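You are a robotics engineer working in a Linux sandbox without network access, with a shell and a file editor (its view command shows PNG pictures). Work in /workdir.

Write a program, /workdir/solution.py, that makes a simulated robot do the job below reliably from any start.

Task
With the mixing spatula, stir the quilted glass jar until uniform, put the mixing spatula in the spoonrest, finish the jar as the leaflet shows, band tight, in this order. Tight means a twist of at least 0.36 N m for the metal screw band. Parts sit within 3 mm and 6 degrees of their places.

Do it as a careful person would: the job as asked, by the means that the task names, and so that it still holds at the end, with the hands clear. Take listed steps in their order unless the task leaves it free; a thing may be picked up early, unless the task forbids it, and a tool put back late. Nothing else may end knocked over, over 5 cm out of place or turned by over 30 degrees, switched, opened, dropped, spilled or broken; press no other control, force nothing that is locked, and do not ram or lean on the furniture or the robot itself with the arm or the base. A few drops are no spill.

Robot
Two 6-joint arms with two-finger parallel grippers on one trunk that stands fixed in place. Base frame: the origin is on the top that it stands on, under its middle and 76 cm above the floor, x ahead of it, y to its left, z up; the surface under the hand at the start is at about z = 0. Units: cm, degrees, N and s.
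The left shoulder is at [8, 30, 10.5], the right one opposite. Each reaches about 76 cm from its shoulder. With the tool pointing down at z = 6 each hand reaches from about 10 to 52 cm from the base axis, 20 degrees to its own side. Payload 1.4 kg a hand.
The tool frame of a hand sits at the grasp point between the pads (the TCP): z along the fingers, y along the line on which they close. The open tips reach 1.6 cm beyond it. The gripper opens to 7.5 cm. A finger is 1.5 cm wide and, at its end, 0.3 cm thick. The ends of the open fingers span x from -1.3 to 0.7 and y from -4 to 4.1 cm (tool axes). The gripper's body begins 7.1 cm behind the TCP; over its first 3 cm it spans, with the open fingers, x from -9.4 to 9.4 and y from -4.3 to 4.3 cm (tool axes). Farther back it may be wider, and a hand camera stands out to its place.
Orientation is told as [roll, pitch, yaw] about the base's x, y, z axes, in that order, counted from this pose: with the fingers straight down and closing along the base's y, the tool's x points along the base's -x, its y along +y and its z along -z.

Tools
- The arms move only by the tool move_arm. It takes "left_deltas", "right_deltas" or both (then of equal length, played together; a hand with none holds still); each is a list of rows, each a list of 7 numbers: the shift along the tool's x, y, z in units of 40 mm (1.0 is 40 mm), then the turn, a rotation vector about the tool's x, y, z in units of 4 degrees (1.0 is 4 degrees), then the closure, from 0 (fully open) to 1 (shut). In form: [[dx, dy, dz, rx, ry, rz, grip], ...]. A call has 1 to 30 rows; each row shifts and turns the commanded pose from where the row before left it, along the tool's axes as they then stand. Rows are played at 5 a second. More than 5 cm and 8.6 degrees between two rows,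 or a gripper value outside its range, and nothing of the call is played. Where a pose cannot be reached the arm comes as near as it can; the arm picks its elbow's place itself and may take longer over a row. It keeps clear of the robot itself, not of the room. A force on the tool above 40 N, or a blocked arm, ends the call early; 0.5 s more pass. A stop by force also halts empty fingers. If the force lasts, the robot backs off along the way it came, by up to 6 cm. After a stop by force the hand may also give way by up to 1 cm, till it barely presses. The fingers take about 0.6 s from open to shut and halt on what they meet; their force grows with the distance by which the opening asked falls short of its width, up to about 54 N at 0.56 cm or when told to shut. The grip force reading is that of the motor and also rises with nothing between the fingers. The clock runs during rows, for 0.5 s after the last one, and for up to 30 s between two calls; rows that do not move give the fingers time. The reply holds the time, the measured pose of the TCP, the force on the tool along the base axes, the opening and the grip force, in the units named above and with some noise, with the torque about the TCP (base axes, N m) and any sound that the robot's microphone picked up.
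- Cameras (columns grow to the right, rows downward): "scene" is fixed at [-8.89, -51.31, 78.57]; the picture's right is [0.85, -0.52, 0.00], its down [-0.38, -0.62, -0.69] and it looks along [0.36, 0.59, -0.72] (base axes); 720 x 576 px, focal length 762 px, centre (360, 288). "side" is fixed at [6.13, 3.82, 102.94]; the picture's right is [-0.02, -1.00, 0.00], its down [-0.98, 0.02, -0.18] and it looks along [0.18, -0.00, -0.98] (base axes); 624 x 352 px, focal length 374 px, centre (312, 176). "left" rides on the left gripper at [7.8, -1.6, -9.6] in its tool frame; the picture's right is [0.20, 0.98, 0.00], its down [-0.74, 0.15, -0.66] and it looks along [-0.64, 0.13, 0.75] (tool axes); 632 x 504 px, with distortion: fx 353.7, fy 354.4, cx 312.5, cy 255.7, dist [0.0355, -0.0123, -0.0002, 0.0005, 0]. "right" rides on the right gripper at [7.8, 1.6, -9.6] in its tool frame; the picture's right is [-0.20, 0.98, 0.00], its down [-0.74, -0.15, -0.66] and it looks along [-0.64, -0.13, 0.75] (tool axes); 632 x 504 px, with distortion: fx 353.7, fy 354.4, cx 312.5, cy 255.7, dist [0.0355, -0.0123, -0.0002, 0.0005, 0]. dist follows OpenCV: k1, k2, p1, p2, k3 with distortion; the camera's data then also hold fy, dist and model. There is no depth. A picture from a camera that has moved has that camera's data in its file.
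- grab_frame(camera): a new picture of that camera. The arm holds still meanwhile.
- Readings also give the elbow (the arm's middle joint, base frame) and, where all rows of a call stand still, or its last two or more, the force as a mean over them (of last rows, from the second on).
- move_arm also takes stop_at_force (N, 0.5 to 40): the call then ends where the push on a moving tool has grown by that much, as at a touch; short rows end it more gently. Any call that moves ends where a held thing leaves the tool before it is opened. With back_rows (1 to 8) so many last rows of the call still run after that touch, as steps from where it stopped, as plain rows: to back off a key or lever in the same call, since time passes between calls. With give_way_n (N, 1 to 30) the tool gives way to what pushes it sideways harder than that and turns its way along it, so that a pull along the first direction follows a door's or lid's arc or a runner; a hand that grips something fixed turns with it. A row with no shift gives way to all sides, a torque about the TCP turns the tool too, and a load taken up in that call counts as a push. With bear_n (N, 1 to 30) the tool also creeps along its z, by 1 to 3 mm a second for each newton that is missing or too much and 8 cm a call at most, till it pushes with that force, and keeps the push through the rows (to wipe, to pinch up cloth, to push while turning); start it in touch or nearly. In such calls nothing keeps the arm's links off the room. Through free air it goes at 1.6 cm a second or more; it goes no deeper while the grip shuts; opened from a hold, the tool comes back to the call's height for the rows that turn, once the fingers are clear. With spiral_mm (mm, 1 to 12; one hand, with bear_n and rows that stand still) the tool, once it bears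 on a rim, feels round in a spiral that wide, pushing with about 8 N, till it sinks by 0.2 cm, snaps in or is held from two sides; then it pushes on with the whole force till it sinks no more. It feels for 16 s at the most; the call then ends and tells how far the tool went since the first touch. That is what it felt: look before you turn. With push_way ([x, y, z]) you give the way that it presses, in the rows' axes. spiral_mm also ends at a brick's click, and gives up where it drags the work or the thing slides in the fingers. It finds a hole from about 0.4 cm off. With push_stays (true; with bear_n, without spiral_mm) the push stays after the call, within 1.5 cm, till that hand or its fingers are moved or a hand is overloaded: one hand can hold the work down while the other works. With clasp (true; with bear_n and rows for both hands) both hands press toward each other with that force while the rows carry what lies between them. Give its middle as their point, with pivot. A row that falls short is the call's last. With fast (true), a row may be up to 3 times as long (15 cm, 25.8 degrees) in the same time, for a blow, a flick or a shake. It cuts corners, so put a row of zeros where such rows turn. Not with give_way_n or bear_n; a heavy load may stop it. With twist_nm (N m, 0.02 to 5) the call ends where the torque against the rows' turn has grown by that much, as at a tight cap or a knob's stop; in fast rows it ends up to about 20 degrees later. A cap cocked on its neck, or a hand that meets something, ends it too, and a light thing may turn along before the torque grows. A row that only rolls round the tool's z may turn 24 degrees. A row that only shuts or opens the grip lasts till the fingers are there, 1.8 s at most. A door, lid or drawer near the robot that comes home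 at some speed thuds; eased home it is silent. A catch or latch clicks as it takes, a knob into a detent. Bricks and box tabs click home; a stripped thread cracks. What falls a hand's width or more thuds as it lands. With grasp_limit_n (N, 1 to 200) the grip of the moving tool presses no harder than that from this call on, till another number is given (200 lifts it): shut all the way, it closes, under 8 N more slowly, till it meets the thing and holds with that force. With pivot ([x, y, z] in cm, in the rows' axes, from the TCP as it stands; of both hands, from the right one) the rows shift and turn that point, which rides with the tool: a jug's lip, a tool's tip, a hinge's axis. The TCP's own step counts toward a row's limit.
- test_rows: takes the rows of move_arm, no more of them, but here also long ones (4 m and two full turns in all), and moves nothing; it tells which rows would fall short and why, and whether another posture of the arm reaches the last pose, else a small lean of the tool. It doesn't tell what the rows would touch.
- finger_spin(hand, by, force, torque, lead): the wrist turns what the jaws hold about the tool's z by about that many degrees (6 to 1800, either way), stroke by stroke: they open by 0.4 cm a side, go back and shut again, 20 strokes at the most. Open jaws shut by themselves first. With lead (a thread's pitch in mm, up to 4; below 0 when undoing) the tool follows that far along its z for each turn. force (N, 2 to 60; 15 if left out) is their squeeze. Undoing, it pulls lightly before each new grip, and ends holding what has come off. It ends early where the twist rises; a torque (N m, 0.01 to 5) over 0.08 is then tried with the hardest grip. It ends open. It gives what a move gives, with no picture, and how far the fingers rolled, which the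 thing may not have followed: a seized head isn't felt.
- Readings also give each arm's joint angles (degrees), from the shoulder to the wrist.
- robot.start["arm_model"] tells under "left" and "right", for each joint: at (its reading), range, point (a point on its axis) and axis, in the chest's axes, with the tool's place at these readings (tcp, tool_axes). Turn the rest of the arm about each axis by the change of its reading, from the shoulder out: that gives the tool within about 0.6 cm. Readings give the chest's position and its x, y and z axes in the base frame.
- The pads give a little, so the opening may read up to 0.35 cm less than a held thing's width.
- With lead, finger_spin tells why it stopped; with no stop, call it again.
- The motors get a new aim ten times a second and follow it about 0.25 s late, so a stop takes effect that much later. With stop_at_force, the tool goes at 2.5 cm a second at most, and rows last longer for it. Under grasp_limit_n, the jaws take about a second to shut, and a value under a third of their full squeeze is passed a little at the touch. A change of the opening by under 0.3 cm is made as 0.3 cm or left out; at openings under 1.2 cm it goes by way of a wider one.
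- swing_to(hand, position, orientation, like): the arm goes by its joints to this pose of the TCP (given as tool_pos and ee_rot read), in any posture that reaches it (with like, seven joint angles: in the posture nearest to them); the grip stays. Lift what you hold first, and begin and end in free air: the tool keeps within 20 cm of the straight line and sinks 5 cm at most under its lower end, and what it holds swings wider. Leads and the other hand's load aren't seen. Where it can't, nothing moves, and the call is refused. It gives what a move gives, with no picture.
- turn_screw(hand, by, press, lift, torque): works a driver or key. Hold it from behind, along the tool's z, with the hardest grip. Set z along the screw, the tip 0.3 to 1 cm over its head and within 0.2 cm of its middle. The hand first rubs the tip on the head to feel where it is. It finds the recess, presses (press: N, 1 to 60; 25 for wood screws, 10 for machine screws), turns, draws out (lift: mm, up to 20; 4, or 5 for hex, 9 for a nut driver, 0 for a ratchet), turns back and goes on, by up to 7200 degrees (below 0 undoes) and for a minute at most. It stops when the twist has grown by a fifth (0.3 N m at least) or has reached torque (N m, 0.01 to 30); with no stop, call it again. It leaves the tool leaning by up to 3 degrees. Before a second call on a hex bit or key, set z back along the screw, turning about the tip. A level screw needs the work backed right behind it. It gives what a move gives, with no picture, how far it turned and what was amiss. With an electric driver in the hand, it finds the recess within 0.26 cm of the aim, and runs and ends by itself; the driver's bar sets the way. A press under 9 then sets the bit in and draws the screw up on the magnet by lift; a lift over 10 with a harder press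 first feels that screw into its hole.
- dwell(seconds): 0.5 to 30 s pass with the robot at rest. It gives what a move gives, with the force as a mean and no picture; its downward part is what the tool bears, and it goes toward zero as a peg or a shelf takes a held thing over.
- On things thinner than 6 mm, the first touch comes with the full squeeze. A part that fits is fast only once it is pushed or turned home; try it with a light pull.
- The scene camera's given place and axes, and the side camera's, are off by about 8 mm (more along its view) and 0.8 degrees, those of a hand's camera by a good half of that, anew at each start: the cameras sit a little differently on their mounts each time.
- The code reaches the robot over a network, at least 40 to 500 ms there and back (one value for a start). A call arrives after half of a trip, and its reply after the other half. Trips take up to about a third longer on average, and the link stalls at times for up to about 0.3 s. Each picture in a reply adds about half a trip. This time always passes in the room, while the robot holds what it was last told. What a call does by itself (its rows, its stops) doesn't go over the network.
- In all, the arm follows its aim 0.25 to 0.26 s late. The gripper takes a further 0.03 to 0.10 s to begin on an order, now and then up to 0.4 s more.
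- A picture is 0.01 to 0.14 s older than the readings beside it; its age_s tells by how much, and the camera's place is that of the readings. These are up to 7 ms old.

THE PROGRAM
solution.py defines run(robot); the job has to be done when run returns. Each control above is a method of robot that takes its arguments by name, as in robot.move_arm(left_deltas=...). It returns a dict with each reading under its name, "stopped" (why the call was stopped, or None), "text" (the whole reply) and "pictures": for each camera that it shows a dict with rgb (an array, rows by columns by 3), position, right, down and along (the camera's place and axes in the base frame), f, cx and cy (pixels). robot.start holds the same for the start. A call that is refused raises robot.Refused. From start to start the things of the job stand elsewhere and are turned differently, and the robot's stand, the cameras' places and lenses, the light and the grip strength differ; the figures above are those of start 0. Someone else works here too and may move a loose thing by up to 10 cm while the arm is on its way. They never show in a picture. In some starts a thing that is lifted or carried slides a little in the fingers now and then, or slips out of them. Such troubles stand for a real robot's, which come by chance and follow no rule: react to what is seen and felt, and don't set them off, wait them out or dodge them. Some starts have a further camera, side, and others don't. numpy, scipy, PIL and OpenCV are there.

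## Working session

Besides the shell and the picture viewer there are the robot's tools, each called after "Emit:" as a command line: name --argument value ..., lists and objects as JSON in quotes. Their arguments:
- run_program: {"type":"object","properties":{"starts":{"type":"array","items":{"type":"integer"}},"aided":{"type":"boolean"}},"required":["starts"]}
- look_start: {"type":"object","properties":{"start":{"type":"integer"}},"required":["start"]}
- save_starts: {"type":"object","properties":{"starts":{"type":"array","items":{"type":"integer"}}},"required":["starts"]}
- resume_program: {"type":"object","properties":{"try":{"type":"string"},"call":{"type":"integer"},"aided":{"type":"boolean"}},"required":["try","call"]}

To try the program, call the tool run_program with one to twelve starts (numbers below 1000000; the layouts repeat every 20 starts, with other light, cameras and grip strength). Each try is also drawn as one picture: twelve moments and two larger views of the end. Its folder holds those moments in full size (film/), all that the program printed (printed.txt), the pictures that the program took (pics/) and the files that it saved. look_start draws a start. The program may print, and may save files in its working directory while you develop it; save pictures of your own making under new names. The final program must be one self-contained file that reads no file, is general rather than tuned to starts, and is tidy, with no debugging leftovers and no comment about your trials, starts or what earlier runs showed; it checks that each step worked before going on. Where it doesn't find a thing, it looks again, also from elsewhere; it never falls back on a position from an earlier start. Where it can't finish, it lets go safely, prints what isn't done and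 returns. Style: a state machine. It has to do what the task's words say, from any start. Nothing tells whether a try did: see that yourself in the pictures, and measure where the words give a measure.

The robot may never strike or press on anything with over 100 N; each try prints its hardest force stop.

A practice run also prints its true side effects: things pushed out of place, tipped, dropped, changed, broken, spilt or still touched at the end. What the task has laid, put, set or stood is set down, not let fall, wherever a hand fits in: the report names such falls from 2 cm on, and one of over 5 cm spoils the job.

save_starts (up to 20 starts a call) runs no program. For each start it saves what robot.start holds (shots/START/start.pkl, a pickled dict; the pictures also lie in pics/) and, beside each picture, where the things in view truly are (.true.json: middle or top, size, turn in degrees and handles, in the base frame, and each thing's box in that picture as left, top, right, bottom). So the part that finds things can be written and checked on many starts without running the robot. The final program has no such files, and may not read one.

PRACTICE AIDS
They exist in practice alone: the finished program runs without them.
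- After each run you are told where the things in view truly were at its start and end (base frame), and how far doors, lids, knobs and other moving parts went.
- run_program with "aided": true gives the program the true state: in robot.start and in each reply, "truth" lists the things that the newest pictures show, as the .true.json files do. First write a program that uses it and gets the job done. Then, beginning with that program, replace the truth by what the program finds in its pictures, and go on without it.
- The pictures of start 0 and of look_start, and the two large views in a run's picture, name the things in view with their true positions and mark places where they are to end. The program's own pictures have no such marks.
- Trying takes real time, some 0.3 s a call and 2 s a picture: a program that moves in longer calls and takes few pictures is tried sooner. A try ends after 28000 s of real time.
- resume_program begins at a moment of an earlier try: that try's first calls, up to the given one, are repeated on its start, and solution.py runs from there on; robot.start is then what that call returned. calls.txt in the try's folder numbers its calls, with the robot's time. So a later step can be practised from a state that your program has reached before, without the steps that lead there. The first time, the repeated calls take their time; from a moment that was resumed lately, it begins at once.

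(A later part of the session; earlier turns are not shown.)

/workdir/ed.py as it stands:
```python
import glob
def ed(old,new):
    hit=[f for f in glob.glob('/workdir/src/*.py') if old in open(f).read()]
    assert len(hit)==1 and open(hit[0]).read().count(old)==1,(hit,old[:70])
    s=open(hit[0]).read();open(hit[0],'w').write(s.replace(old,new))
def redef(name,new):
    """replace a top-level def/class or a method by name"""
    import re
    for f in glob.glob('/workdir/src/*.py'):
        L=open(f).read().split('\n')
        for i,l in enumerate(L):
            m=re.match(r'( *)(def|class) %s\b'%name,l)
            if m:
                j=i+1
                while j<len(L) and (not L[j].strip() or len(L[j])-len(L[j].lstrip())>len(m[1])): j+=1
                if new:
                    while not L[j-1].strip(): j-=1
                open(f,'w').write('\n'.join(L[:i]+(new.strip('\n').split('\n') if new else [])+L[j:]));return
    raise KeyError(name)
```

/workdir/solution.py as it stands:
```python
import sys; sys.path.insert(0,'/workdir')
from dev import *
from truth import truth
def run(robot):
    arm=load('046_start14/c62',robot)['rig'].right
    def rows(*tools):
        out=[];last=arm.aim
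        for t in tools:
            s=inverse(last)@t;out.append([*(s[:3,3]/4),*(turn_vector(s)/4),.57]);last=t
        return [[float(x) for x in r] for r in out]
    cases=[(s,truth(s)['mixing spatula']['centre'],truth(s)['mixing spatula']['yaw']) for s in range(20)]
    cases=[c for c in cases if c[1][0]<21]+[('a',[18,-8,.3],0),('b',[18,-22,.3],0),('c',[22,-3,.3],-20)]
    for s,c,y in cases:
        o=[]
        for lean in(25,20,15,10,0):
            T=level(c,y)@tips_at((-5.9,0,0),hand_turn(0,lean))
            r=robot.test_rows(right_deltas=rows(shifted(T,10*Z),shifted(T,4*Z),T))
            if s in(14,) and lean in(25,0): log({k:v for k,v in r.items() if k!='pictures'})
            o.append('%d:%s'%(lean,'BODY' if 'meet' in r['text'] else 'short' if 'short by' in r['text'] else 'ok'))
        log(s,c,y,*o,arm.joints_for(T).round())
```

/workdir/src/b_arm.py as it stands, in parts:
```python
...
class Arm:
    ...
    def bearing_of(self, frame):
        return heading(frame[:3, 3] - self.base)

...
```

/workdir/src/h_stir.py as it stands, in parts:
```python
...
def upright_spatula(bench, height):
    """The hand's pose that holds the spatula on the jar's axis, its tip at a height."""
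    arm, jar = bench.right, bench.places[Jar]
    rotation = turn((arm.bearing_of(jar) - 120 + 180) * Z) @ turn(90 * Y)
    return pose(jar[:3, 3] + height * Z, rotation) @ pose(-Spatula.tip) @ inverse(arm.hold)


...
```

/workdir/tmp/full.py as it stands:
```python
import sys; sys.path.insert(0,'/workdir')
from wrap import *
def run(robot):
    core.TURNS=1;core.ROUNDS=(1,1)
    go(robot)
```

```bash
cd /workdir && python - <<'E'
from ed import *
ed("(arm.bearing_of(jar) - 120 + 180)","(arm.bearing_of(jar) - 120)")
E
cp tmp/full.py solution.py; cat dev.py; sed -n '/class Fake/,/os.makedirs/p' dry.py; time timeout 550 python dry2.py 8 0 14
```

```text
"""dev harness: loads src/*.py into module 'core'"""
import sys,types,glob,pickle,os,time,traceback
sys.path.insert(0,'/workdir')
core=types.ModuleType('core');sys.modules['core']=core
for f in sorted(glob.glob('/workdir/src/*.py')): exec(compile(open(f).read(),f,'exec'),core.__dict__)
from core import *
from mont import montage
np.set_printoptions(precision=2,suppress=True,linewidth=220)
_log=None
def log(*a):
    global _log
    if _log is None: _log=open('log.txt','a')
    print(*[round(float(x),2) if isinstance(x,(float,np.floating)) else x for x in a],file=_log,flush=True)
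core.log=log
STD=('stopped','text','t','truth','pictures','chest position','chest axes','taken')
class Proxy:
    def __init__(s,robot,n=0): s.r=robot;s.n=n;s.start=robot.start;s.Refused=robot.Refused;s.truth={};s.take(robot.start);s.t=0;s.hook=None
    def take(s,rep):
        for t in rep.get('truth') or []: s.truth[t['name']]=t
    def __getattr__(s,name):
        if name.startswith('__'): raise AttributeError(name)
        def f(**kw):
            s.n+=1
            try: rep=getattr(s.r,name)(**kw)
            except s.Refused as e: log('#',s.n,name,'REFUSED',e);raise
            s.take(rep);s.t=rep.get('t',s.t);s.last=rep
            ex={k:v for k,v in rep.items() if k not in STD and not k.startswith(('left_','right_')) and 'joints allow' not in k}
            if ex or rep['stopped']: log('#',s.n,name,rep['stopped'] or '',ex)
            if s.hook: s.hook(name,kw,rep)
            return rep
        return f
    def T(s,key):
        if not any(key in k for k in s.truth): return dict(yaw=None)
        t=[v for k,v in s.truth.items() if key in k][0];return t
    def say(s,*keys): return ' | '.join(f"{k} {s.T(k).get('centre')} y{s.T(k)['yaw']} t{s.T(k).get('tilt')}" for k in keys)
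def save(name,rig,**extra):
    r=rig.robot;rig.robot=None
    pickle.dump(dict(rig=rig,n=r.n,truth=r.truth,**extra),open(name+'.pkl','wb'));rig.robot=r
    log('saved',name,'call',r.n);print('saved',name,'call',r.n)
def load(path,robot=None):
    d=pickle.load(open(f'/workdir/runs/{path}.pkl','rb'))
    for a in (d['rig'].left,d['rig'].right):
        if not hasattr(a,'aim'): a.aim=None
        if not hasattr(a,'push'): a.push=0.;a.push_point=TIP;a.held=None;a.hold=np.eye(4)
    if type(robot).__name__=='Fake': robot.adopt(d['rig'])
    if robot is not None:
        p=Proxy(robot,d['n']);p.truth={**d['truth'],**p.truth};d['rig'].robot=p
    return d
def fixed(robot,cam='scene'):
    p=robot.grab_frame(camera=cam)['pictures'][cam];return View(p,stated_camera(p))
SURVEY={'left':[(0,-10,95,75,90,-30),(-5,-30,110,75,90,-90),(25,-25,110,80,115,-95),(40,0,110,80,135,-80),(40,-5,95,80,115,-100),(80,-25,125,75,140,-95),(35,-20,105,82,90,0),(-5,-10,115,75,45,50),(0,-25,120,80,45,80),(5,-20,100,75,65,60),(10,10,85,80,65,90),(25,-15,120,30,70,100),(45,-5,90,80,75,85),(40,-15,95,75,95,95)],
'right':[(0,-10,95,75,90,-30),(-5,-30,110,75,90,-90),(50,-10,115,55,125,-100),(55,10,75,80,105,-100),(75,-5,105,75,135,-95),(60,-15,105,80,120,-75),(35,-20,105,82,90,0),(40,0,90,80,65,80),(15,15,90,80,40,65),(20,0,110,70,45,90),(-5,-15,115,70,40,85),(10,-20,125,35,40,75),(25,-25,120,65,50,85),(5,-30,110,80,60,70)]}
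PARK=(0,-20,105,70,90,0)
def view_pose(arm,point,toward,dist,roll,pixel=(0,-0.3)):
    """tool pose: camera at point - toward*dist, point at normalised pixel"""
    ray=arm.mount[:3,:3]@unit([*pixel,1]);R0=hand_turn(roll,0);a=R0@ray;b=unit(toward)
    R=turn(unit(np.cross(a,b))*np.degrees(np.arccos(a@b)))@R0
    return pose(np.array(point)-b*dist-R@arm.mount[:3,3],R)
class Fake:
    class Refused(Exception): pass
    def __init__(s): s.start=pickle.load(open('/workdir/shots/8/start.pkl','rb'));s.t=0;s.adopt(Rig(s))
    def adopt(s,rig):
        s.c={a.side:a.chain for a in(rig.left,rig.right)};s.q={a.side:a.goal.copy() for a in(rig.left,rig.right)};s.w={a.side:a.opening for a in(rig.left,rig.right)}
        s.aim={a.side:a.chain.forward(a.goal) if a.aim is None else a.aim for a in(rig.left,rig.right)}
    def rep(s):
        r=dict(stopped=None,t=s.t,text='')
        for k in s.c:
            T=s.c[k].forward(s.q[k]);r.update({k+'_tool_pos':T[:3,3],k+'_ee_rot':Rotation.from_matrix(T[:3,:3]@DOWN).as_euler('xyz',degrees=True),k+'_joint angles':np.insert(s.q[k],2,0),k+'_wrist_force':[0,0,0],k+'_wrist_torque':[0,0,0],k+'_grip_width':s.w[k],k+'_grip_force':0})
        return r
    def move_arm(s,**kw):
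        for k in s.c:
            for row in kw.get(k+'_deltas',[]):
                row=np.array(row)
                if np.linalg.norm(row[:3])*4>5 or np.linalg.norm(row[3:6])*4>8.6: raise s.Refused('row too long %s'%row)
                s.aim[k]=s.aim[k]@pose(row[:3]*4,turn(row[3:6]*4));q=s.c[k].solve(s.aim[k],s.q[k]);s.q[k]=np.clip(s.q[k],q-FRICTION,q+FRICTION);s.w[k]=7.5*(1-row[6]);s.t+=.2
        s.t+=.9;return s.rep()
    def swing_to(s,hand,position,orientation,like):
        s.aim[hand]=pose(position,Rotation.from_euler('xyz',orientation,degrees=True).as_matrix()@DOWN);return s.rep()
    def dwell(s,seconds): return s.rep()
    def test_rows(s,**k): return dict(text="ok")
    def grab_frame(s,camera): return dict(stopped=None,pictures={camera:{**s.start['pictures'][camera],'rgb':np.full_like(s.start['pictures'][camera]['rgb'],128)}})
os.makedirs('/tmp/dry',exist_ok=True);os.chdir('/tmp/dry');open('log.txt','w')
8 {} t 451 calls 166 tighten band/hands -0.1@twist_band:88; take label/collar 0.0@hold_board:18; take collar/vial 0.6@pick_up:22
0 {} t 482 calls 177 tighten band/hands -0.1@twist_band:88; take label/collar 0.0@hold_board:18; take collar/vial 0.6@pick_up:22
14 {} t 455 calls 167 tighten band/hands -0.1@twist_band:88; take label/collar 0.0@hold_board:18; take collar/vial 0.6@pick_up:22
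real	0m28.813s
user	0m28.916s
sys	0m0.107s
```

Emit:
run_program --starts '[0,13,14,5]' --aided true

```text
start 0: the program ran to its end; ended at 752 s after 418 calls; force stops 1, the hardest at 40 N; side effects: none; picture: runs/049_start0/film.png
truly, at the start (base frame, cm): mixing spatula middle [16.3, -14.1, 0.3], turned -16.0 degrees; quilted glass jar middle [31.1, 5.1, 5.1], turned -90.0 degrees; spoonrest inside top [42.0, -7.5, 0.4], turned -90.0 degrees; flat metal lid middle [21.0, 13.7, 2.1], turned -93.0 degrees; round scrub label middle [43.4, 30.4, 3.9], turned -90.0 degrees; jar collar middle [42.2, 12.1, 1.7], turned -90.0 degrees; small wooden scoop middle [46.6, 24.0, 4.5], turned -90.0 degrees; essential oil vial middle [46.6, 18.5, 3.6], turned -90.0 degrees; metal screw band middle [28.5, 24.9, 0.8], turned -60.0 degrees; jar finishing board middle [43.0, 19.5, 2.0], turned -90.0 degrees; lid middle [33.5, 41.5, 7.5], turned -80.0 degrees; vanilla cap middle [26.0, 34.5, 9.8], turned -78.0 degrees; medium measuring spoon middle [30.9, -25.0, 0.6], turned 7.0 degrees; small measuring spoon middle [29.1, -29.9, 0.5], turned -2.0 degrees; lavender oil bottle middle [33.5, 41.5, 4.0], turned -80.0 degrees; vanilla extract bottle middle [26.0, 34.5, 5.1], turned -78.0 degrees
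truly, at the end (base frame, cm): mixing spatula middle [41.9, -6.8, 0.7], turned 89.0 degrees; quilted glass jar middle [31.5, 4.4, 5.1], turned -96.0 degrees; spoonrest inside top [42.0, -7.5, 0.4], turned -90.0 degrees; flat metal lid middle [31.5, 4.4, 10.2], turned -8.0 degrees; round scrub label middle [31.3, 4.4, 10.4], turned -86.0 degrees; jar collar middle [31.5, 4.4, 10.0], turned -91.0 degrees; small wooden scoop middle [31.4, -0.4, 10.2], turned -91.0 degrees; essential oil vial middle [31.6, 9.3, 9.8], turned -92.0 degrees; metal screw band middle [31.5, 4.4, 9.7], turned 0.0 degrees; vanilla cap middle [26.0, 34.5, 9.8], turned -78.0 degrees; vanilla extract bottle middle [26.0, 34.5, 5.1], turned -78.0 degrees; lid middle [33.5, 41.5, 7.5], turned -80.0 degrees; small measuring spoon middle [29.1, -29.9, 0.5], turned -2.0 degrees; medium measuring spoon middle [30.9, -25.0, 0.6], turned 7.0 degrees; lavender oil bottle middle [33.5, 41.5, 4.0], turned -80.0 degrees; lid middle [30.0, 48.5, 7.5], turned -105.0 degrees
truly, parts that move: kitchen scale tare button slides from 0 (shut) to 2 (open) mm: -0 at the start, -0 to -0 on the way, -0 at the end
! take the label 234  the label does not come off its block
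! take the label 251  the left arm stopped: stopped in row 2 (right hand): the force on the tool passed its limit at 40 N (the readings are from after the stop); the commanded pose is now the measured one
The jar is finished.

start 13: the program ran to its end; ended at 609 s after 301 calls; force stops 1, the hardest at 40 N; side effects: jar label is still touched; picture: runs/049_start13/film.png
truly, at the start (base frame, cm): mixing spatula middle [25.8, -16.3, 0.3], turned 2.0 degrees; quilted glass jar middle [31.1, 5.1, 5.1], turned -90.0 degrees; spoonrest inside top [42.0, -7.5, 0.4], turned -90.0 degrees; flat metal lid middle [25.6, 14.4, 2.1], turned -93.0 degrees; round scrub label middle [43.4, 30.4, 3.9], turned -90.0 degrees; jar collar middle [42.2, 12.1, 1.7], turned -90.0 degrees; small wooden scoop middle [46.6, 24.0, 4.5], turned -90.0 degrees; essential oil vial middle [46.6, 18.5, 3.6], turned -90.0 degrees; metal screw band middle [28.5, 24.9, 0.8], turned -60.0 degrees; jar finishing board middle [43.0, 19.5, 2.0], turned -90.0 degrees; lid middle [33.5, 41.5, 7.5], turned -80.0 degrees; vanilla cap middle [26.0, 34.5, 9.8], turned -78.0 degrees; medium measuring spoon middle [30.9, -25.0, 0.6], turned 7.0 degrees; lavender oil bottle middle [33.5, 41.5, 4.0], turned -80.0 degrees; small measuring spoon middle [29.1, -29.9, 0.5], turned -2.0 degrees; vanilla extract bottle middle [26.0, 34.5, 5.1], turned -78.0 degrees
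truly, at the end (base frame, cm): mixing spatula middle [42.0, -7.9, 0.7], turned 89.0 degrees; quilted glass jar middle [31.1, 4.3, 5.1], turned -103.0 degrees; spoonrest inside top [42.0, -7.5, 0.4], turned -90.0 degrees; flat metal lid middle [31.1, 4.3, 10.2], turned -111.0 degrees; round scrub label middle [30.7, 28.4, 17.4], turned -93.0 degrees; jar collar middle [42.5, 11.6, 1.7], turned -91.0 degrees; small wooden scoop middle [47.3, 23.8, 4.5], turned -93.0 degrees; essential oil vial middle [47.1, 18.3, 3.6], turned -92.0 degrees; metal screw band middle [31.1, 4.3, 9.7], turned -68.0 degrees; vanilla cap middle [26.0, 34.5, 9.8], turned -78.0 degrees; vanilla extract bottle middle [26.0, 34.5, 5.1], turned -78.0 degrees; lid middle [33.5, 41.5, 7.5], turned -80.0 degrees; small measuring spoon middle [29.1, -29.9, 0.5], turned -2.0 degrees; medium measuring spoon middle [30.9, -25.0, 0.6], turned 7.0 degrees; lavender oil bottle middle [33.5, 41.5, 4.0], turned -80.0 degrees; lid middle [30.0, 48.5, 7.5], turned -105.0 degrees
! take the label 242  the left arm stopped: stopped in row 1 (right hand): the force on the tool passed its limit at 40 N (the readings are from after the stop); the commanded pose is now the measured one
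! take the label 258  the label does not come off its block
! take the label 265  the collar is no longer where it was
! take the label 294  the label is no longer where it was
Not done: take the label; stick the label on; smooth the label; take the collar; fit the collar; seat the collar; take the scoop; stand the scoop in its ear; take the vial; stand the vial in its ear

start 14: the program ran to its end; ended at 578 s after 309 calls; force stops 0; side effects: none; picture: runs/049_start14/film.png
truly, at the start (base frame, cm): mixing spatula middle [14.2, -15.1, 0.3], turned 22.0 degrees; quilted glass jar middle [31.1, 5.1, 5.1], turned -90.0 degrees; spoonrest inside top [42.0, -7.5, 0.4], turned -90.0 degrees; flat metal lid middle [20.1, 19.4, 2.1], turned -91.0 degrees; round scrub label middle [43.4, 30.4, 3.9], turned -90.0 degrees; jar collar middle [42.2, 12.1, 1.7], turned -90.0 degrees; small wooden scoop middle [46.6, 24.0, 4.5], turned -90.0 degrees; essential oil vial middle [46.6, 18.5, 3.6], turned -90.0 degrees; metal screw band middle [28.5, 24.9, 0.8], turned -60.0 degrees; jar finishing board middle [43.0, 19.5, 2.0], turned -90.0 degrees; lid middle [33.5, 41.5, 7.5], turned -80.0 degrees; vanilla cap middle [26.0, 34.5, 9.8], turned -78.0 degrees; medium measuring spoon middle [30.9, -25.0, 0.6], turned 7.0 degrees; small measuring spoon middle [29.1, -29.9, 0.5], turned -2.0 degrees; lavender oil bottle middle [33.5, 41.5, 4.0], turned -80.0 degrees; vanilla extract bottle middle [26.0, 34.5, 5.1], turned -78.0 degrees
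truly, at the end (base frame, cm): mixing spatula middle [41.6, -6.2, 0.7], turned 90.0 degrees; quilted glass jar middle [31.5, -0.3, 5.1], turned 131.0 degrees; spoonrest inside top [41.9, -7.5, 0.4], turned -90.0 degrees; flat metal lid middle [23.1, 5.3, 0.3], turned -162.0 degrees; round scrub label middle [43.4, 30.4, 3.9], turned -90.0 degrees; jar collar middle [42.2, 12.1, 1.7], turned -90.0 degrees; small wooden scoop middle [46.6, 24.0, 4.5], turned -90.0 degrees; essential oil vial middle [46.6, 18.5, 3.6], turned -90.0 degrees; metal screw band middle [23.2, 5.4, 0.8], turned -178.0 degrees; vanilla cap middle [26.0, 34.5, 9.8], turned -78.0 degrees; vanilla extract bottle middle [26.0, 34.5, 5.1], turned -78.0 degrees; lid middle [33.5, 41.5, 7.5], turned -80.0 degrees; small measuring spoon middle [29.1, -29.9, 0.5], turned -2.0 degrees; medium measuring spoon middle [30.9, -25.0, 0.6], turned 7.0 degrees; lavender oil bottle middle [33.5, 41.5, 4.0], turned -80.0 degrees; lid middle [30.0, 48.5, 7.5], turned -105.0 degrees
! stir 97  the spatula slipped out of the hand
! tighten the band 234  the band is no longer where it was
! tighten the band 266  the left hand missed the band
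! tighten the band 283  the left hand missed the band
! tighten the band 300  the left hand missed the band
Not done: tighten the band; take the label; stick the label on; smooth the label; take the collar; fit the collar; seat the collar; take the scoop; stand the scoop in its ear; take the vial; stand the vial in its ear

start 5: the program ran to its end; ended at 982 s after 476 calls; force stops 0; side effects: none; picture: runs/049_start5/film.png
truly, at the start (base frame, cm): mixing spatula middle [17.8, -17.6, 0.3], turned -2.0 degrees; quilted glass jar middle [31.1, 5.1, 5.1], turned -90.0 degrees; spoonrest inside top [42.0, -7.5, 0.4], turned -90.0 degrees; flat metal lid middle [24.4, 15.5, 2.1], turned -77.0 degrees; round scrub label middle [43.4, 30.4, 3.9], turned -90.0 degrees; jar collar middle [42.2, 12.1, 1.7], turned -90.0 degrees; small wooden scoop middle [46.6, 24.0, 4.5], turned -90.0 degrees; essential oil vial middle [46.6, 18.5, 3.6], turned -90.0 degrees; metal screw band middle [28.5, 24.9, 0.8], turned -60.0 degrees; jar finishing board middle [43.0, 19.5, 2.0], turned -90.0 degrees; lid middle [33.5, 41.5, 7.5], turned -80.0 degrees; vanilla cap middle [26.0, 34.5, 9.8], turned -78.0 degrees; medium measuring spoon middle [30.9, -25.0, 0.6], turned 7.0 degrees; small measuring spoon middle [29.1, -29.9, 0.5], turned -2.0 degrees; lavender oil bottle middle [33.5, 41.5, 4.0], turned -80.0 degrees; vanilla extract bottle middle [26.0, 34.5, 5.1], turned -78.0 degrees
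truly, at the end (base frame, cm): mixing spatula middle [42.0, -7.7, 0.7], turned 89.0 degrees; quilted glass jar middle [29.5, 8.5, 5.1], turned 168.0 degrees; spoonrest inside top [42.0, -7.5, 0.4], turned -90.0 degrees; flat metal lid middle [29.5, 8.6, 10.2], turned -167.0 degrees; round scrub label middle [29.5, 8.6, 10.4], turned -88.0 degrees; jar collar middle [29.5, 8.6, 10.0], turned -94.0 degrees; small wooden scoop middle [29.2, 3.7, 10.2], turned -92.0 degrees; essential oil vial middle [27.7, 13.0, 0.6], turned -68.0 degrees; metal screw band middle [29.5, 8.5, 9.7], turned 6.0 degrees; vanilla cap middle [26.0, 34.5, 9.8], turned -78.0 degrees; vanilla extract bottle middle [26.0, 34.5, 5.1], turned -78.0 degrees; lid middle [33.5, 41.5, 7.5], turned -80.0 degrees; small measuring spoon middle [29.1, -29.9, 0.5], turned -2.0 degrees; medium measuring spoon middle [30.9, -25.0, 0.6], turned 7.0 degrees; lavender oil bottle middle [33.5, 41.5, 4.0], turned -80.0 degrees; lid middle [30.0, 48.5, 7.5], turned -105.0 degrees
truly, parts that move: kitchen scale tare button slides from 0 (shut) to 2 (open) mm: -0 at the start, -0 to -0 on the way, -0 at the end
! take the band 178  the fingers did not get down beside the band
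! tighten the band 215  the right hand missed the jar
! tighten the band 223  the band is no longer where it was
! take the label 309  the collar is no longer where it was
The jar is finished.
```

```bash
cd /workdir && grep -v '^   find' runs/049_start14/log.txt | cut -c1-170 | head -210
```

```text
== survey the table call 0 t 0 01:39:57
== take the spatula call 62 t 95.1 01:42:49
# 63 test_rows  {'right hand would fall short': "row 1, 2 (row 1: the arm would meet the robot's body; short by 5.8 cm and 5.0 degrees; no clear posture reaches the last 
# 64 test_rows  {'every row is in reach': ''}
# 65 test_rows  {'every row is in reach': ''}
   fit 21 spatula  ['r67'] [ 14.   -15.12   0.37] y23 t0 q0.72 d0.26 T [14.2, -15.1, 0.3] 
   fit 22 spatula  ['r69'] [ 14.13 -15.08   0.22] y23 t0 q0.69 d0.19 T [14.2, -15.1, 0.3] 
   land 74 [ 0.   -0.05  0.25]
   shut 75 0.95 [ 0.4 -0.2  1.9]
   land 82 [0.08 0.11 0.19]
      ~ 84 spatula [ 23.1 -16.2   0.3] y19 t0
   fit 23 spatula  ['r86'] [ 22.82 -15.98   0.32] y19 t0 q0.65 d0.31 T [23.1, -16.2, 0.3] 
# 87 test_rows  {'every row is in reach': ''}
   fit 24 spatula  ['r89'] [ 22.98 -16.18   0.2 ] y19 t0 q0.73 d0.28 T [23.1, -16.2, 0.3] 
   fit 25 spatula  ['r91'] [ 23.05 -16.19   0.18] y19 t0 q0.70 d0.07 T [23.1, -16.2, 0.3] 
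   land 93 [0.15 0.16 0.58]
      ~ 94 spatula [ 23.2 -16.    0.6] y19 t1
   shut 94 1.26 [ 0.2  0.4 -0.2]
== stir call 95 t 176.2 01:44:17
# 96 move_arm stopped in row 5 (right hand): the held thing left the tool; the commanded pose is now the measured one {'stopped in row 5 (right hand)': 'the held thing le
!! stir 97 the spatula slipped out of the hand
      ~ 98 spatula [ 20.4 -16.5   0.3] y18 t0
== take the spatula call 102 t 183.7 01:44:25
# 120 test_rows  {'every row is in reach': ''}
# 121 test_rows  {'every row is in reach': ''}
   fit 29 spatula  ['r123'] [ 20.3  -16.58   0.27] y19 t0 q0.74 d0.31 T [20.4, -16.5, 0.3] 
   fit 30 spatula  ['r125'] [ 20.43 -16.6    0.05] y20 t0 q0.72 d0.26 T [20.4, -16.5, 0.3] 
   land 133 [0.14 0.4  0.42]
      ~ 134 spatula [ 20.7 -17.1   0.3] y17 t1
   shut 134 1.26 [-0.1 -0.9 -0. ]
== stir call 135 t 245.6 01:45:34
   fit 31 jar  ['l139', 'l141'] [30.47  5.44  0.07] y0 t0 q0.63 d0.37 T [31.1, 5.1, 5.1] 
   tint 141 0.28
   fit 32 spatula _held ['l139', 'l141'] [30.34  5.44 20.72] y-175 t91 q0.84 d0.45 T [30.7, 4.9, 20.6] 90
   fit 33 jar  ['l139', 'l143'] [30.47  5.45  0.08] y0 t0 q0.64 d0.01 T [31.1, 5.1, 5.1] 
      ~ 146 jar [31.3  4.2  5.1] y-85 t0
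   fit 34 jar  ['l150', 'l152'] [30.72  4.47  0.11] y0 t0 q0.65 d1.01 T [31.3, 4.2, 5.1] 
   tint 152 0.1
   fit 35 spatula _held ['l150', 'l152'] [30.66  5.31 20.6 ] y-71 t87 q0.83 d0.38 T [31.0, 4.8, 20.5] 87
== lay the spatula in the spoonrest call 153 t 292.0 01:48:10
# 155 test_rows  {'right hand would fall short': 'row 1, 2 (row 1: joint 4 at its end (1 is at the shoulder); short by 27.9 cm and 151.0 degrees; another posture of the a
   fit 36 spoonrest  ['r158'] [41.68 -6.56 -0.24] y91 t0 q0.81 d0.53 T [42.0, -7.5, 0.4] 
   fit 37 spatula _held ['r158'] [41.6  -7.08  6.46] y91 t1 q0.75 d0.15 T [41.7, -7.4, 6.8] 1
   land 162 [-0.05 -0.02  0.3 ]
      ~ 164 spatula [41.8 -6.9  0.7] y90 t0
   fit 38 spatula  ['r166'] [41.42 -6.65  1.18] y91 t0 q0.68 d0.82 T [41.8, -6.9, 0.7] 
== take the lid call 167 t 319.8 01:48:58
# 168 test_rows  {'every row is in reach': ''}
   fit 39 lid  ['l170'] [19.49 19.54  2.15] y10 t0 q0.88 d0.20 T [20.1, 19.4, 2.1] 
   fit 40 lid  ['l172'] [19.47 19.58  2.18] y10 t0 q0.93 d0.05 T [20.1, 19.4, 2.1] 
   land 174 [-0.13  0.06 -0.05]
   shut 175 6.64 [-0.4  0.4  1. ]
== lay the lid on call 176 t 334.0 01:49:16
   fit 41 lid _held ['l179'] [33.87 11.   13.26] y-1 t1 q0.89 d0.09 T [34.3, 10.6, 13.3] 1
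   fit 42 jar  ['l179'] [30.81  4.45 -0.2 ] y0 t0 q0.77 d0.32 T [31.3, 4.2, 5.1] 
   land 183 [-0.08  0.04  0.  ]
      ~ 185 lid [31.   4.1 10.2] y-102 t0
   fit 43 lid  ['l187'] [30.67  4.51 10.21] y-1 t0 q0.78 d0.18 T [31.0, 4.1, 10.2] 
== centre the lid call 188 t 354.0 01:49:56
   fit 44 lid  ['l190'] [30.69  4.5  10.22] y0 t0 q0.76 d0.17 T [31.0, 4.1, 10.2] 
   land 196 [-0.09  0.06 -0.1 ]
   shut 197 6.69 [-0.6 -0.2  0.1]
   fit 45 lid  ['l202'] [30.65  4.52 10.17] y0 t0 q0.69 d0.06 T [31.0, 4.3, 10.2] 
   land 204 [ 0.01  0.02 -0.01]
      ~ 205 lid [31.2  4.3 10.3] y-101 t1
   shut 205 6.69 [0.8 0.2 1.4]
      ~ 207 lid [30.8  4.3 10.2] y-101 t0
== take the band call 209 t 388.7 01:50:42
# 210 test_rows  {'every row is in reach': ''}
   fit 46 band  ['l212'] [27.69 25.14 -0.12] y-40 t0 q0.67 d0.03 T [28.5, 24.9, 0.8] 
   fit 47 band  ['l214'] [27.72 25.08 -0.06] y-40 t0 q0.62 d0.09 T [28.5, 24.9, 0.8] 
   land 216 [-0.12 -0.04  0.01]
   shut 218 7.2 [ 0.3 -0.4  0.3]
== start the band call 219 t 404.1 01:51:03
   fit 48 band _held ['l221'] [30.02 11.51 12.92] y39 t1 q0.75 d0.09 T [30.5, 11.2, 13.8] 1
   fit 49 lid  ['l221'] [30.27  4.68 10.36] y0 t0 q0.77 d0.46 T [30.8, 4.3, 10.2] 
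   hook 225 0.38
      ~ 227 jar [31.5  0.7  5.4] y134 t10
      ~ 227 lid [31.3  1.6 10.5] y116 t10
      ~ 227 large measuring spoon [31.7 -4.7  0.9] y16 t0
      ~ 228 jar [31.2  1.6  5.6] y132 t19
      ~ 228 lid [30.4  3.3 10.5] y139 t19
      ~ 229 jar [31.9 -0.1  5.1] y131 t0
      ~ 229 lid [26.1  5.5  3.2] y-146 t63
      ~ 229 band [24.2  6.5  1.2] y180 t174
      ~ 230 lid [23.1  5.3  0.3] y-162 t0
      ~ 230 band [23.2  5.4  0.8] y-178 t180
== tighten the band call 231 t 432.4 01:52:23
   fit 50 band  ['r234'] [30.82  5.24  8.97] y0 t0 q0.24 d0.78 T [23.2, 5.4, 0.8] 180
!! tighten the band 234 the band is no longer where it was
== tighten the band call 239 t 449.3 01:52:39
   fit 52 band  ['r259'] [31.59 -0.11  8.19] y0 t0 q0.56 d0.84 T [23.2, 5.4, 0.8] 180
      ~ 262 jar [31.6 -0.2  5.1] y131 t0
   shut 262 6.08 [ 1.5 -0.4 -0.2]
   fit 53 band  ['l263'] [31.25 -0.02  8.07] y0 t0 q0.65 d0.37 T [23.2, 5.4, 0.8] 180
   shut 266 6.55 [-1.4  1.4  0.1]
!! tighten the band 266 the left hand missed the band
== tighten the band call 273 t 515.6 01:54:04
   fit 54 band  ['r276'] [31.35 -0.15  8.  ] y0 t0 q0.59 d0.18 T [23.2, 5.4, 0.8] 180
   shut 279 6.1 [ 1.2 -0.4  0.1]
   fit 55 band  ['l280'] [31.11  0.11  8.05] y0 t0 q0.59 d0.36 T [23.2, 5.4, 0.8] 180
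   shut 283 6.52 [-1.4  1.4  0.3]
!! tighten the band 283 the left hand missed the band
== tighten the band call 290 t 541.3 01:54:43
   fit 56 band  ['r293'] [30.92  0.53  7.61] y0 t0 q0.60 d0.63 T [23.2, 5.4, 0.8] 180
      ~ 295 spatula [41.7 -6.1  0.7] y90 t0
   shut 296 6.13 [ 0.8 -0.3 -0. ]
   fit 57 band  ['l297'] [30.8   0.41  8.09] y0 t0 q0.57 d0.51 T [23.2, 5.4, 0.8] 180
   shut 300 6.52 [-1.4  1.5  0.6]
!! tighten the band 300 the left hand missed the band
end call 309 t 577.5 01:55:39 support [np.int64(2608), np.int64(1840)]
```

View /workdir/runs/049_start0/film.png

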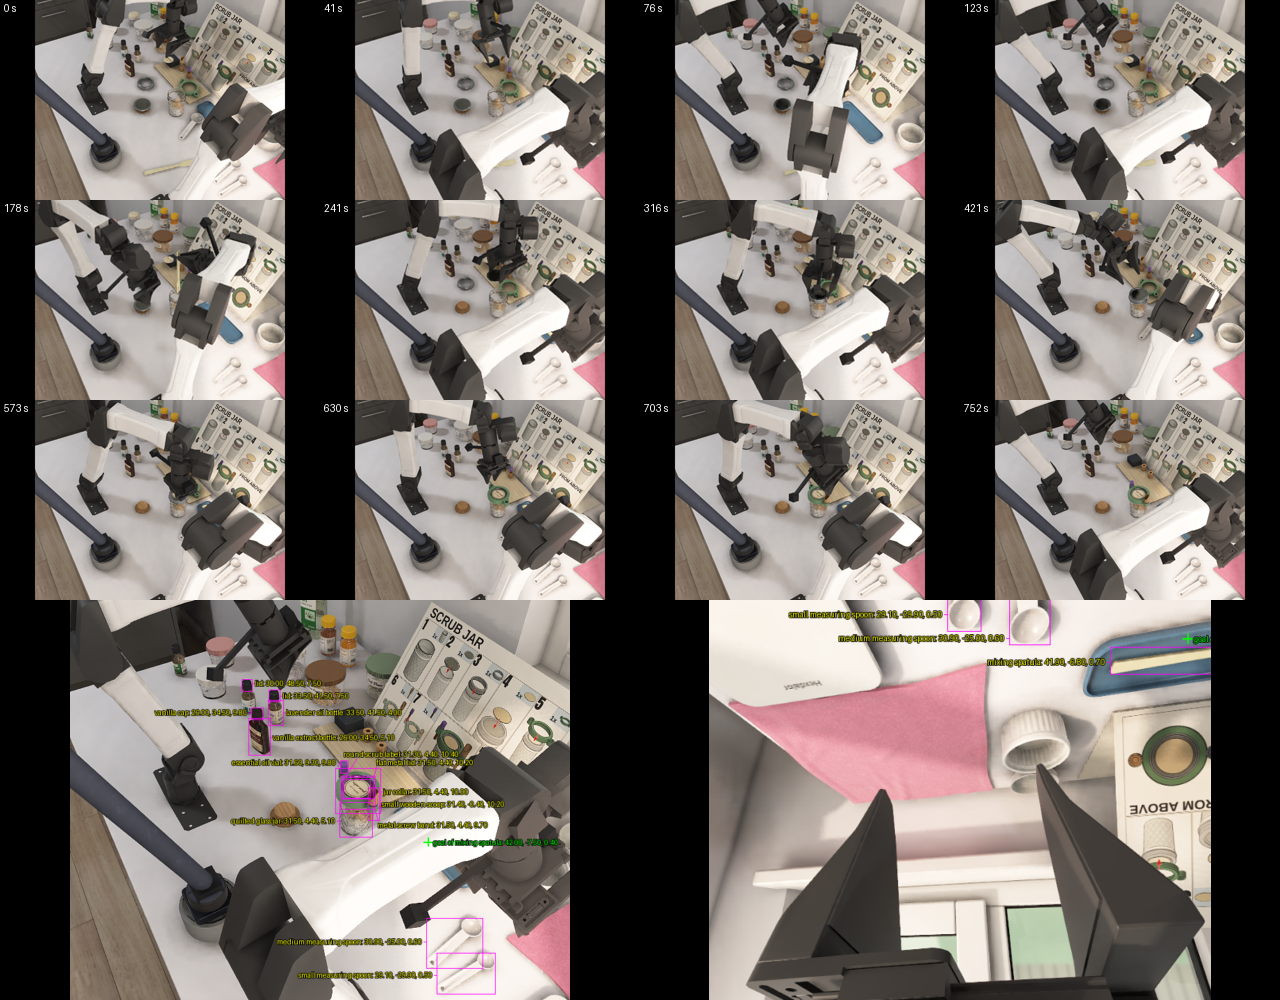

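```bash
cd /workdir && grep -v '^   find' runs/049_start5/log.txt | grep -v test_rows | cut -c1-150 | head -260
```

```text
== survey the table call 0 t 0 01:39:57
== take the spatula call 62 t 109.8 01:42:54
   fit 21 spatula  ['r67'] [ 17.26 -17.36   0.32] y-0 t0 q0.71 d0.39 T [17.8, -17.6, 0.3] 
   fit 22 spatula  ['r69'] [ 17.39 -17.32   0.18] y0 t0 q0.65 d0.19 T [17.8, -17.6, 0.3] 
   land 73 [0.07 0.07 0.27]
   shut 74 0.95 [-0.4  0.4  2. ]
   land 80 [-0.08 -0.09 -0.  ]
      ~ 82 spatula [ 23.3 -18.6   0.3] y-2 t0
   fit 23 spatula  ['r84'] [ 22.82 -18.15   0.2 ] y-0 t0 q0.76 d0.46 T [23.3, -18.6, 0.3] 
   fit 24 spatula  ['r87'] [ 22.91 -18.4    0.17] y-1 t0 q0.69 d0.26 T [23.3, -18.6, 0.3] 
   fit 25 spatula  ['r89'] [ 22.91 -18.24   0.24] y-0 t0 q0.64 d0.17 T [23.3, -18.6, 0.3] 
   land 93 [0.06 0.17 0.25]
   shut 94 1.25 [-1.  -0.6  2.6]
== stir call 95 t 197.3 01:44:22
   fit 26 jar  ['l98', 'l100'] [29.84  5.65  0.15] y0 t0 q0.54 d0.20 T [31.1, 5.1, 5.1] 
   tint 100 0.26
   fit 27 spatula _held ['l98', 'l100'] [29.52  5.55 20.89] y22 t90 q0.72 d0.36 T [30.8, 4.9, 20.9] 90
   fit 28 jar  ['l98', 'l102'] [29.85  5.64  0.13] y0 t0 q0.55 d0.02 T [31.1, 5.1, 5.1] 
   fit 29 jar  ['l109', 'l111'] [29.9   5.67  0.11] y0 t0 q0.54 d0.06 T [31.1, 5.1, 5.1] 
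   tint 111 0.11
   fit 30 spatula _held ['l109', 'l111'] [29.76  5.81 20.73] y139 t91 q0.72 d0.13 T [31.0, 5.2, 20.7] 91
== lay the spatula in the spoonrest call 112 t 244.9 01:46:50
   fit 31 spoonrest  ['r117'] [41.06 -6.88 -0.17] y91 t0 q0.81 d0.26 T [42.0, -7.5, 0.4] 
   fit 32 spatula _held ['r117'] [40.94 -6.5   6.69] y90 t0 q0.76 d0.30 T [41.6, -7.7, 7.0] 2
   land 121 [-0.05  0.01  0.06]
      ~ 123 spatula [41.9 -8.   0.8] y88 t1
   fit 33 spatula  ['r125'] [40.95 -6.54  1.07] y90 t0 q0.72 d0.70 T [41.9, -8.0, 0.7] 
== take the lid call 126 t 276.0 01:47:44
   fit 34 lid  ['l129'] [23.07 15.77  2.02] y0 t0 q0.86 d0.23 T [24.4, 15.5, 2.1] 
   fit 35 lid  ['l131'] [22.93 15.81  2.1 ] y0 t0 q0.80 d0.16 T [24.4, 15.5, 2.1] 
   land 135 [-0.14  0.04 -0.06]
   shut 136 6.65 [-0.5  0.5  1.1]
== lay the lid on call 137 t 295.3 01:48:11
   fit 36 lid _held ['l140'] [33.04 12.11 13.08] y-1 t1 q0.87 d0.06 T [34.2, 11.6, 13.1] 1
   fit 37 jar  ['l140'] [29.96  5.51 -0.24] y0 t0 q0.66 d0.39 T [31.1, 5.1, 5.1] 
   land 145 [-0.12  0.01  0.12]
      ~ 147 lid [30.8  5.1 10.2] y-78 t0
   fit 38 lid  ['l149'] [29.86  5.55 10.13] y-1 t0 q0.73 d0.13 T [30.8, 5.1, 10.2] 
== centre the lid call 150 t 319.1 01:49:11
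   fit 39 lid  ['l152'] [29.9   5.57 10.2 ] y0 t0 q0.74 d0.16 T [30.8, 5.1, 10.2] 
   land 156 [-0.05  0.08 -0.11]
   shut 157 6.65 [-0.5  0.2  1. ]
   fit 40 lid  ['l162'] [29.87  5.29 10.24] y0 t0 q0.65 d0.28 T [30.8, 5.2, 10.2] 
   land 165 [-0.04 -0.04  0.04]
   shut 166 6.65 [-0.   0.8  0.2]
      ~ 168 lid [31.1  5.2 10.2] y-78 t0
== take the band call 170 t 357.0 01:50:19
   fit 41 band  ['l173'] [26.71 24.96 -0.37] y-120 t0 q0.67 d0.46 T [28.5, 24.9, 0.8] 
   fit 42 band  ['l175'] [26.66 24.98 -0.01] y-120 t0 q0.71 d0.36 T [28.5, 24.9, 0.8] 
   land 178 [ 0.51 -0.33  1.  ]
!! take the band 178 the fingers did not get down beside the band
== take the band call 182 t 376.8 01:50:44
   fit 43 band  ['l185'] [26.72 25.01 -0.32] y-130 t0 q0.67 d0.32 T [28.5, 24.9, 0.8] 
   fit 44 band  ['l187'] [26.67 25.05 -0.02] y-130 t0 q0.71 d0.30 T [28.5, 24.9, 0.8] 
   land 192 [-0.24  0.07 -0.21]
   shut 194 7.2 [-0.5 -0.2  0.1]
== start the band call 195 t 399.2 01:51:12
   fit 45 band _held ['l199'] [29.3  12.45 12.65] y39 t2 q0.72 d0.26 T [30.7, 12.0, 13.8] 
   fit 46 lid  ['l199'] [29.78  5.5  10.31] y0 t0 q0.83 d0.24 T [31.1, 5.2, 10.2] 
   hook 203 0.71
      ~ 204 lid [30.9  5.1 10.3] y-82 t1
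      ~ 205 jar [30.4  6.2  5.1] y-145 t2
      ~ 205 lid [30.5  6.  10.3] y-136 t2
      ~ 207 band [30.5  6.1 10.2] y-42 t1
      ~ 208 lid [30.2  6.3 10.2] y-133 t0
      ~ 208 band [30.3  6.3 10.2] y-42 t0
== tighten the band call 209 t 437.6 01:52:44
   fit 47 band  ['r212'] [30.14  5.54  9.1 ] y0 t0 q0.48 d0.41 T [30.3, 6.3, 10.2] 
      ~ 215 jar [29.2  8.3  5.1] y170 t0
      ~ 215 lid [29.3  8.3 10.2] y-171 t0
      ~ 215 band [29.2  8.3 10.2] y-87 t0
   shut 215 0.0 [ 1.4  0.4 -0.3]
!! tighten the band 215 the right hand missed the jar
== tighten the band call 220 t 462.8 01:53:24
   fit 48 band  ['r223'] [29.49  6.67  9.04] y0 t0 q0.33 d1.30 T [29.2, 8.3, 10.2] 
!! tighten the band 223 the band is no longer where it was
== tighten the band call 228 t 476.8 01:53:45
   fit 50 band  ['r248'] [28.2   8.77  9.52] y0 t0 q0.72 d0.55 T [29.2, 8.3, 10.2] 
   shut 251 6.15 [ 1.7  0.4 -0.1]
   fit 51 band  ['l252'] [28.72  8.59  9.21] y0 t0 q0.65 d0.63 T [29.2, 8.3, 10.2] 
   shut 255 7.17 [-1.8  1.1  0.1]
      ~ 256 band [29.1  8.4 10.2] y-100 t0
      ~ 257 jar [29.   8.5  5.1] y169 t1
      ~ 257 lid [29.   8.5 10.2] y-172 t1
      ~ 257 band [29.   8.5 10.1] y-114 t1
      ~ 258 band [29.   8.6 10.1] y-127 t1
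      ~ 259 band [29.1  8.6 10.1] y-140 t1
      ~ 260 lid [29.2  8.7 10.3] y-172 t1
      ~ 260 band [29.2  8.7 10.1] y-153 t1
      ~ 262 band [29.2  8.6 10. ] y-168 t0
   twist_band 262 0.07
      ~ 263 band [29.2  8.5 10. ] y-149 t0
   shut 265 7.22 [-0.9  0.6 -0.1]
      ~ 266 band [29.1  8.6 10. ] y-163 t0
      ~ 267 lid [28.9  8.7 10.3] y-172 t1
      ~ 267 band [29.   8.7 10. ] y-176 t1
      ~ 268 band [29.1  8.7 10. ] y170 t1
      ~ 269 band [29.1  8.7 10. ] y158 t1
      ~ 270 lid [29.2  8.7 10.3] y-173 t1
      ~ 270 band [29.2  8.7 10. ] y145 t1
      ~ 272 band [29.1  8.6  9.9] y131 t0
   twist_band 272 0.1
      ~ 273 band [29.2  8.5  9.9] y147 t0
      ~ 275 lid [29.1  8.4 10.2] y-172 t0
   shut 275 7.15 [-0.7  0.4 -0.1]
      ~ 276 band [29.   8.5  9.9] y133 t0
      ~ 277 lid [28.9  8.6 10.2] y-172 t0
      ~ 277 band [28.9  8.6  9.9] y120 t1
      ~ 278 band [29.   8.7  9.9] y106 t1
      ~ 279 band [29.   8.7  9.9] y94 t1
      ~ 280 band [29.1  8.7  9.9] y81 t1
      ~ 282 band [29.1  8.6  9.8] y64 t0
   twist_band 282 0.1
      ~ 283 band [29.1  8.5  9.8] y78 t0
      ~ 285 lid [29.1  8.4 10.2] y-172 t0
   shut 285 7.17 [-1.4  0.8  0.2]
      ~ 286 band [29.   8.5  9.8] y64 t0
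      ~ 287 lid [28.9  8.6 10.2] y-172 t0
      ~ 287 band [29.   8.6  9.8] y51 t0
      ~ 288 band [29.   8.6  9.8] y38 t0
      ~ 289 band [29.2  8.7  9.8] y25 t1
      ~ 290 jar [29.2  8.7  5.1] y167 t1
      ~ 290 lid [29.3  8.7 10.3] y-173 t1
      ~ 290 band [29.3  8.7  9.8] y21 t1
      ~ 292 jar [29.5  8.8  5.1] y167 t1
      ~ 292 band [29.6  8.8  9.8] y14 t1
      ~ 293 lid [29.6  8.8 10.3] y-174 t1
      ~ 293 band [29.6  8.8  9.8] y10 t1
      ~ 295 lid [29.3  8.7 10.2] y-172 t0
   twist_band 295 0.54
      ~ 296 band [29.4  8.6  9.7] y12 t1
   shut 298 7.22 [-0.7  0.4 -0. ]
      ~ 299 lid [29.6  9.  10.3] y-176 t2
      ~ 299 band [29.6  9.   9.8] y2 t2
      ~ 300 lid [29.3  8.8 10.3] y-175 t1
      ~ 300 band [29.3  8.8  9.7] y4 t1
   twist_band 301 0.8
      ~ 303 lid [29.4  8.5 10.2] y-175 t0
== take the label call 305 t 636.0 02:01:27
      ~ 308 collar [42.1 15.1  1.7] y-90 t0
   fit 52 collar  ['r309'] [40.98 12.95  0.88] y-1 t0 q0.20 d0.36 T [42.1, 15.1, 1.7] 
!! take the label 309 the collar is no longer where it was
== take the label call 313 t 659.0 02:02:00
   fit 56 collar  ['r334'] [40.72 15.75  1.08] y2 t0 q0.54 d0.28 T [42.1, 15.1, 1.7] 
   fit 57 label  ['l338'] [41.26 31.03  3.89] y1 t0 q0.83 d0.21 T [43.4, 30.4, 3.9] 
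      ~ 339 label [43.4 30.4  4.2] y-90 t0
   one_sided 340 0.03
      ~ 341 label [45.4 30.2  5.9] y-90 t56
   feel 342 (array([ 1.32, -0.02,  0.21]), array([-0.04, -0.28, 18.72]))
      ~ 343 label [44.  30.2 12.8] y-93 t14
== stick the label on call 345 t 747.5 02:05:09
   fit 58 band  ['r349'] [28.4   9.02  8.96] y0 t0 q0.80 d0.59 T [29.4, 8.6, 9.7] 
   fit 59 band  ['r352'] [28.32  9.18  8.87] y0 t0 q0.75 d0.20 T [29.4, 8.6, 9.7] 
   fit 60 band  ['l351'] [28.56  8.78  8.8 ] y0 t0 q0.69 d0.48 T [29.4, 8.6, 9.7] 
   fit 61 label abel ['r352'] [28.55  8.83 11.8 ] y-0 t19 q0.74 d0.64 T [29.4, 8.7, 12.2] 16
   fit 62 band  ['r357'] [28.32  9.14  8.88] y0 t0 q0.74 d0.44 T [29.4, 8.6, 9.7] 
   fit 63 band  ['l356'] [28.61  8.84  8.78] y0 t0 q0.67 d0.43 T [29.4, 8.6, 9.7] 
   fit 64 label abel ['r357'] [28.64  8.8  11.8 ] y-0 t19 q0.74 d0.63 T [29.4, 8.6, 12.2] 16
      ~ 359 band [29.5  8.5  9.7] y4 t1
      ~ 360 spatula [41.9 -7.7  0.7] y89 t0
      ~ 360 jar [29.5  8.5  5.1] y168 t0
      ~ 360 lid [29.6  8.6 10.2] y-171 t0
      ~ 360 label [29.5  8.5 10.8] y-91 t0
      ~ 363 lid [29.5  8.6 10.2] y-167 t0
      ~ 363 label [29.4  8.5 10.6] y-87 t0
   one_sided 363 1.57
== smooth the label call 367 t 790.7 02:07:36
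   fit 65 band  ['r381'] [28.38  9.14  8.82] y0 t0 q0.80 d0.38 T [29.5, 8.5, 9.7] 
   fit 66 label  ['r381'] [28.42  9.05 10.44] y0 t0 q0.80 d0.24 T [29.5, 8.6, 10.4] 
== take the collar call 382 t 817.8 02:09:02
   fit 67 collar  ['l385'] [40.68 15.72  0.95] y1 t0 q0.66 d0.15 T [42.2, 15.2, 1.7] 
   fit 68 collar  ['l387'] [40.67 15.71  0.88] y1 t0 q0.66 d0.06 T [42.2, 15.2, 1.7] 
   land 390 [-0.14  0.04 -0.1 ]
   shut 391 1.8 [0.2 0.  0.6]
== fit the collar call 392 t 837.2 02:09:26
   fit 69 collar _held ['l394'] [28.5   4.6  12.82] y1 t1 q0.68 d0.29 T [29.5, 4.5, 13.8] 
   fit 70 band  ['l394'] [28.52  8.51  8.43] y0 t0 q0.61 d0.76 T [29.5, 8.5, 9.7] 
   hook 398 1.08
      ~ 400 collar [29.5  8.5 10. ] y-91 t0
== seat the collar call 402 t 856.4 02:10:24
   fit 71 collar  ['l404'] [28.42  8.79  9.23] y0 t0 q0.60 d0.50 T [29.5, 8.5, 10.0] 
   fit 72 collar  ['l411'] [28.43  8.79  9.31] y-0 t0 q0.62 d0.08 T [29.6, 8.6, 10.0] 
== take the scoop call 412 t 873.1 02:11:37
   fit 73 scoop  ['l415'] [45.05 24.89  0.75] y0 t0 q0.77 d0.33 T [46.8, 24.0, 4.5] 
   fit 74 scoop  ['l417'] [45.13 24.93  0.69] y0 t0 q0.78 d0.10 T [46.8, 24.0, 4.5] 
   land 420 [-0.09 -0.04 -0.2 ]
   shut 421 1.7 [-0.2 -0.   0.1]
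== stand the scoop in its ear call 422 t 892.9 02:12:02
   fit 75 collar  ['r425'] [28.52  8.83  9.43] y-0 t0 q0.63 d0.16 T [29.6, 8.6, 10.0] 
   fit 76 collar  ['l424'] [28.43  8.94  9.41] y0 t0 q0.62 d0.14 T [29.6, 8.6, 10.0] 
   fit 77 scoop _held ['l424', 'r425'] [28.01  4.14 12.08] y-0 t1 q0.89 d0.33 T [28.9, 3.8, 15.5] 1
   fit 78 collar  ['r429'] [28.52  8.85  9.41] y0 t0 q0.61 d0.13 T [29.6, 8.6, 10.0] 
   fit 79 collar  ['l428'] [28.41  8.94  9.41] y0 t0 q0.63 d0.15 T [29.6, 8.6, 10.0] 
   fit 80 scoop _held ['l428', 'r429'] [28.42  4.12 11.36] y0 t0 q0.89 d0.02 T [29.3, 3.7, 14.7] 2
      ~ 433 scoop [29.4  3.7 10.1] y-91 t1
   fit 81 collar  ['l435'] [28.42  8.96  9.42] y-0 t0 q0.59 d0.02 T [29.5, 8.6, 10.0] 
   fit 82 scoop  ['l435'] [28.41  4.14  6.68] y-0 t0 q0.64 d0.10 T [29.4, 3.7, 10.2] 1
== take the vial call 436 t 915.0 02:13:02
   fit 83 vial  ['l439'] [45.25 19.44  0.63] y0 t0 q0.64 d0.44 T [46.7, 18.5, 3.6] 
   fit 84 vial  ['l441'] [45.34 19.47  0.6 ] y0 t0 q0.64 d0.10 T [46.7, 18.5, 3.6] 
   land 444 [-0.08 -0.03 -0.06]
   shut 445 1.3 [-0.5  0.1  0.1]
== stand the vial in its ear call 446 t 932.9 02:13:26
   fit 85 collar  ['r449'] [28.46  8.81  9.51] y-1 t0 q0.62 d0.18 T [29.5, 8.6, 10.0] 
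   fit 86 collar  ['l448'] [28.42  9.04  9.24] y-0 t0 q0.58 d0.36 T [29.5, 8.6, 10.0] 
   fit 87 vial _held ['l448', 'r449'] [28.66 13.81 11.9 ] y-0 t1 q0.72 d0.36 T [29.3, 13.4, 15.0] 1
   fit 88 collar  ['r457'] [28.46  8.81  9.5 ] y-1 t0 q0.61 d0.35 T [29.5, 8.6, 10.0] 
   fit 89 collar  ['l456'] [28.35  9.09  9.28] y-0 t0 q0.57 d0.37 T [29.5, 8.6, 10.0] 
   fit 90 vial _held ['l456', 'r457'] [28.61 13.87 11.21] y-0 t1 q0.74 d0.14 T [29.0, 13.3, 14.4] 1
   fit 91 collar  ['r464'] [28.45  8.81  9.49] y-1 t0 q0.62 d0.36 T [29.5, 8.6, 10.0] 
   fit 92 collar  ['l463'] [28.33  9.02  9.26] y-0 t0 q0.55 d0.34 T [29.5, 8.6, 10.0] 
   fit 93 vial _held ['l463', 'r464'] [28.57 13.87 11.39] y-1 t1 q0.78 d0.27 T [28.7, 13.4, 14.5] 2
      ~ 471 vial [27.7 13.   0.6] y-68 t85
   fit 94 collar  ['l473'] [28.35  9.02  9.24] y-3 t0 q0.59 d0.03 T [29.5, 8.6, 10.0] 
   fit 95 vial  ['l473'] [28.39 14.34  6.99] y-3 t0 q0.40 d0.58 T [27.7, 13.0, 0.6] 85
end call 476 t 981.8 02:14:45 support [np.int64(2362), np.int64(2062)]
```

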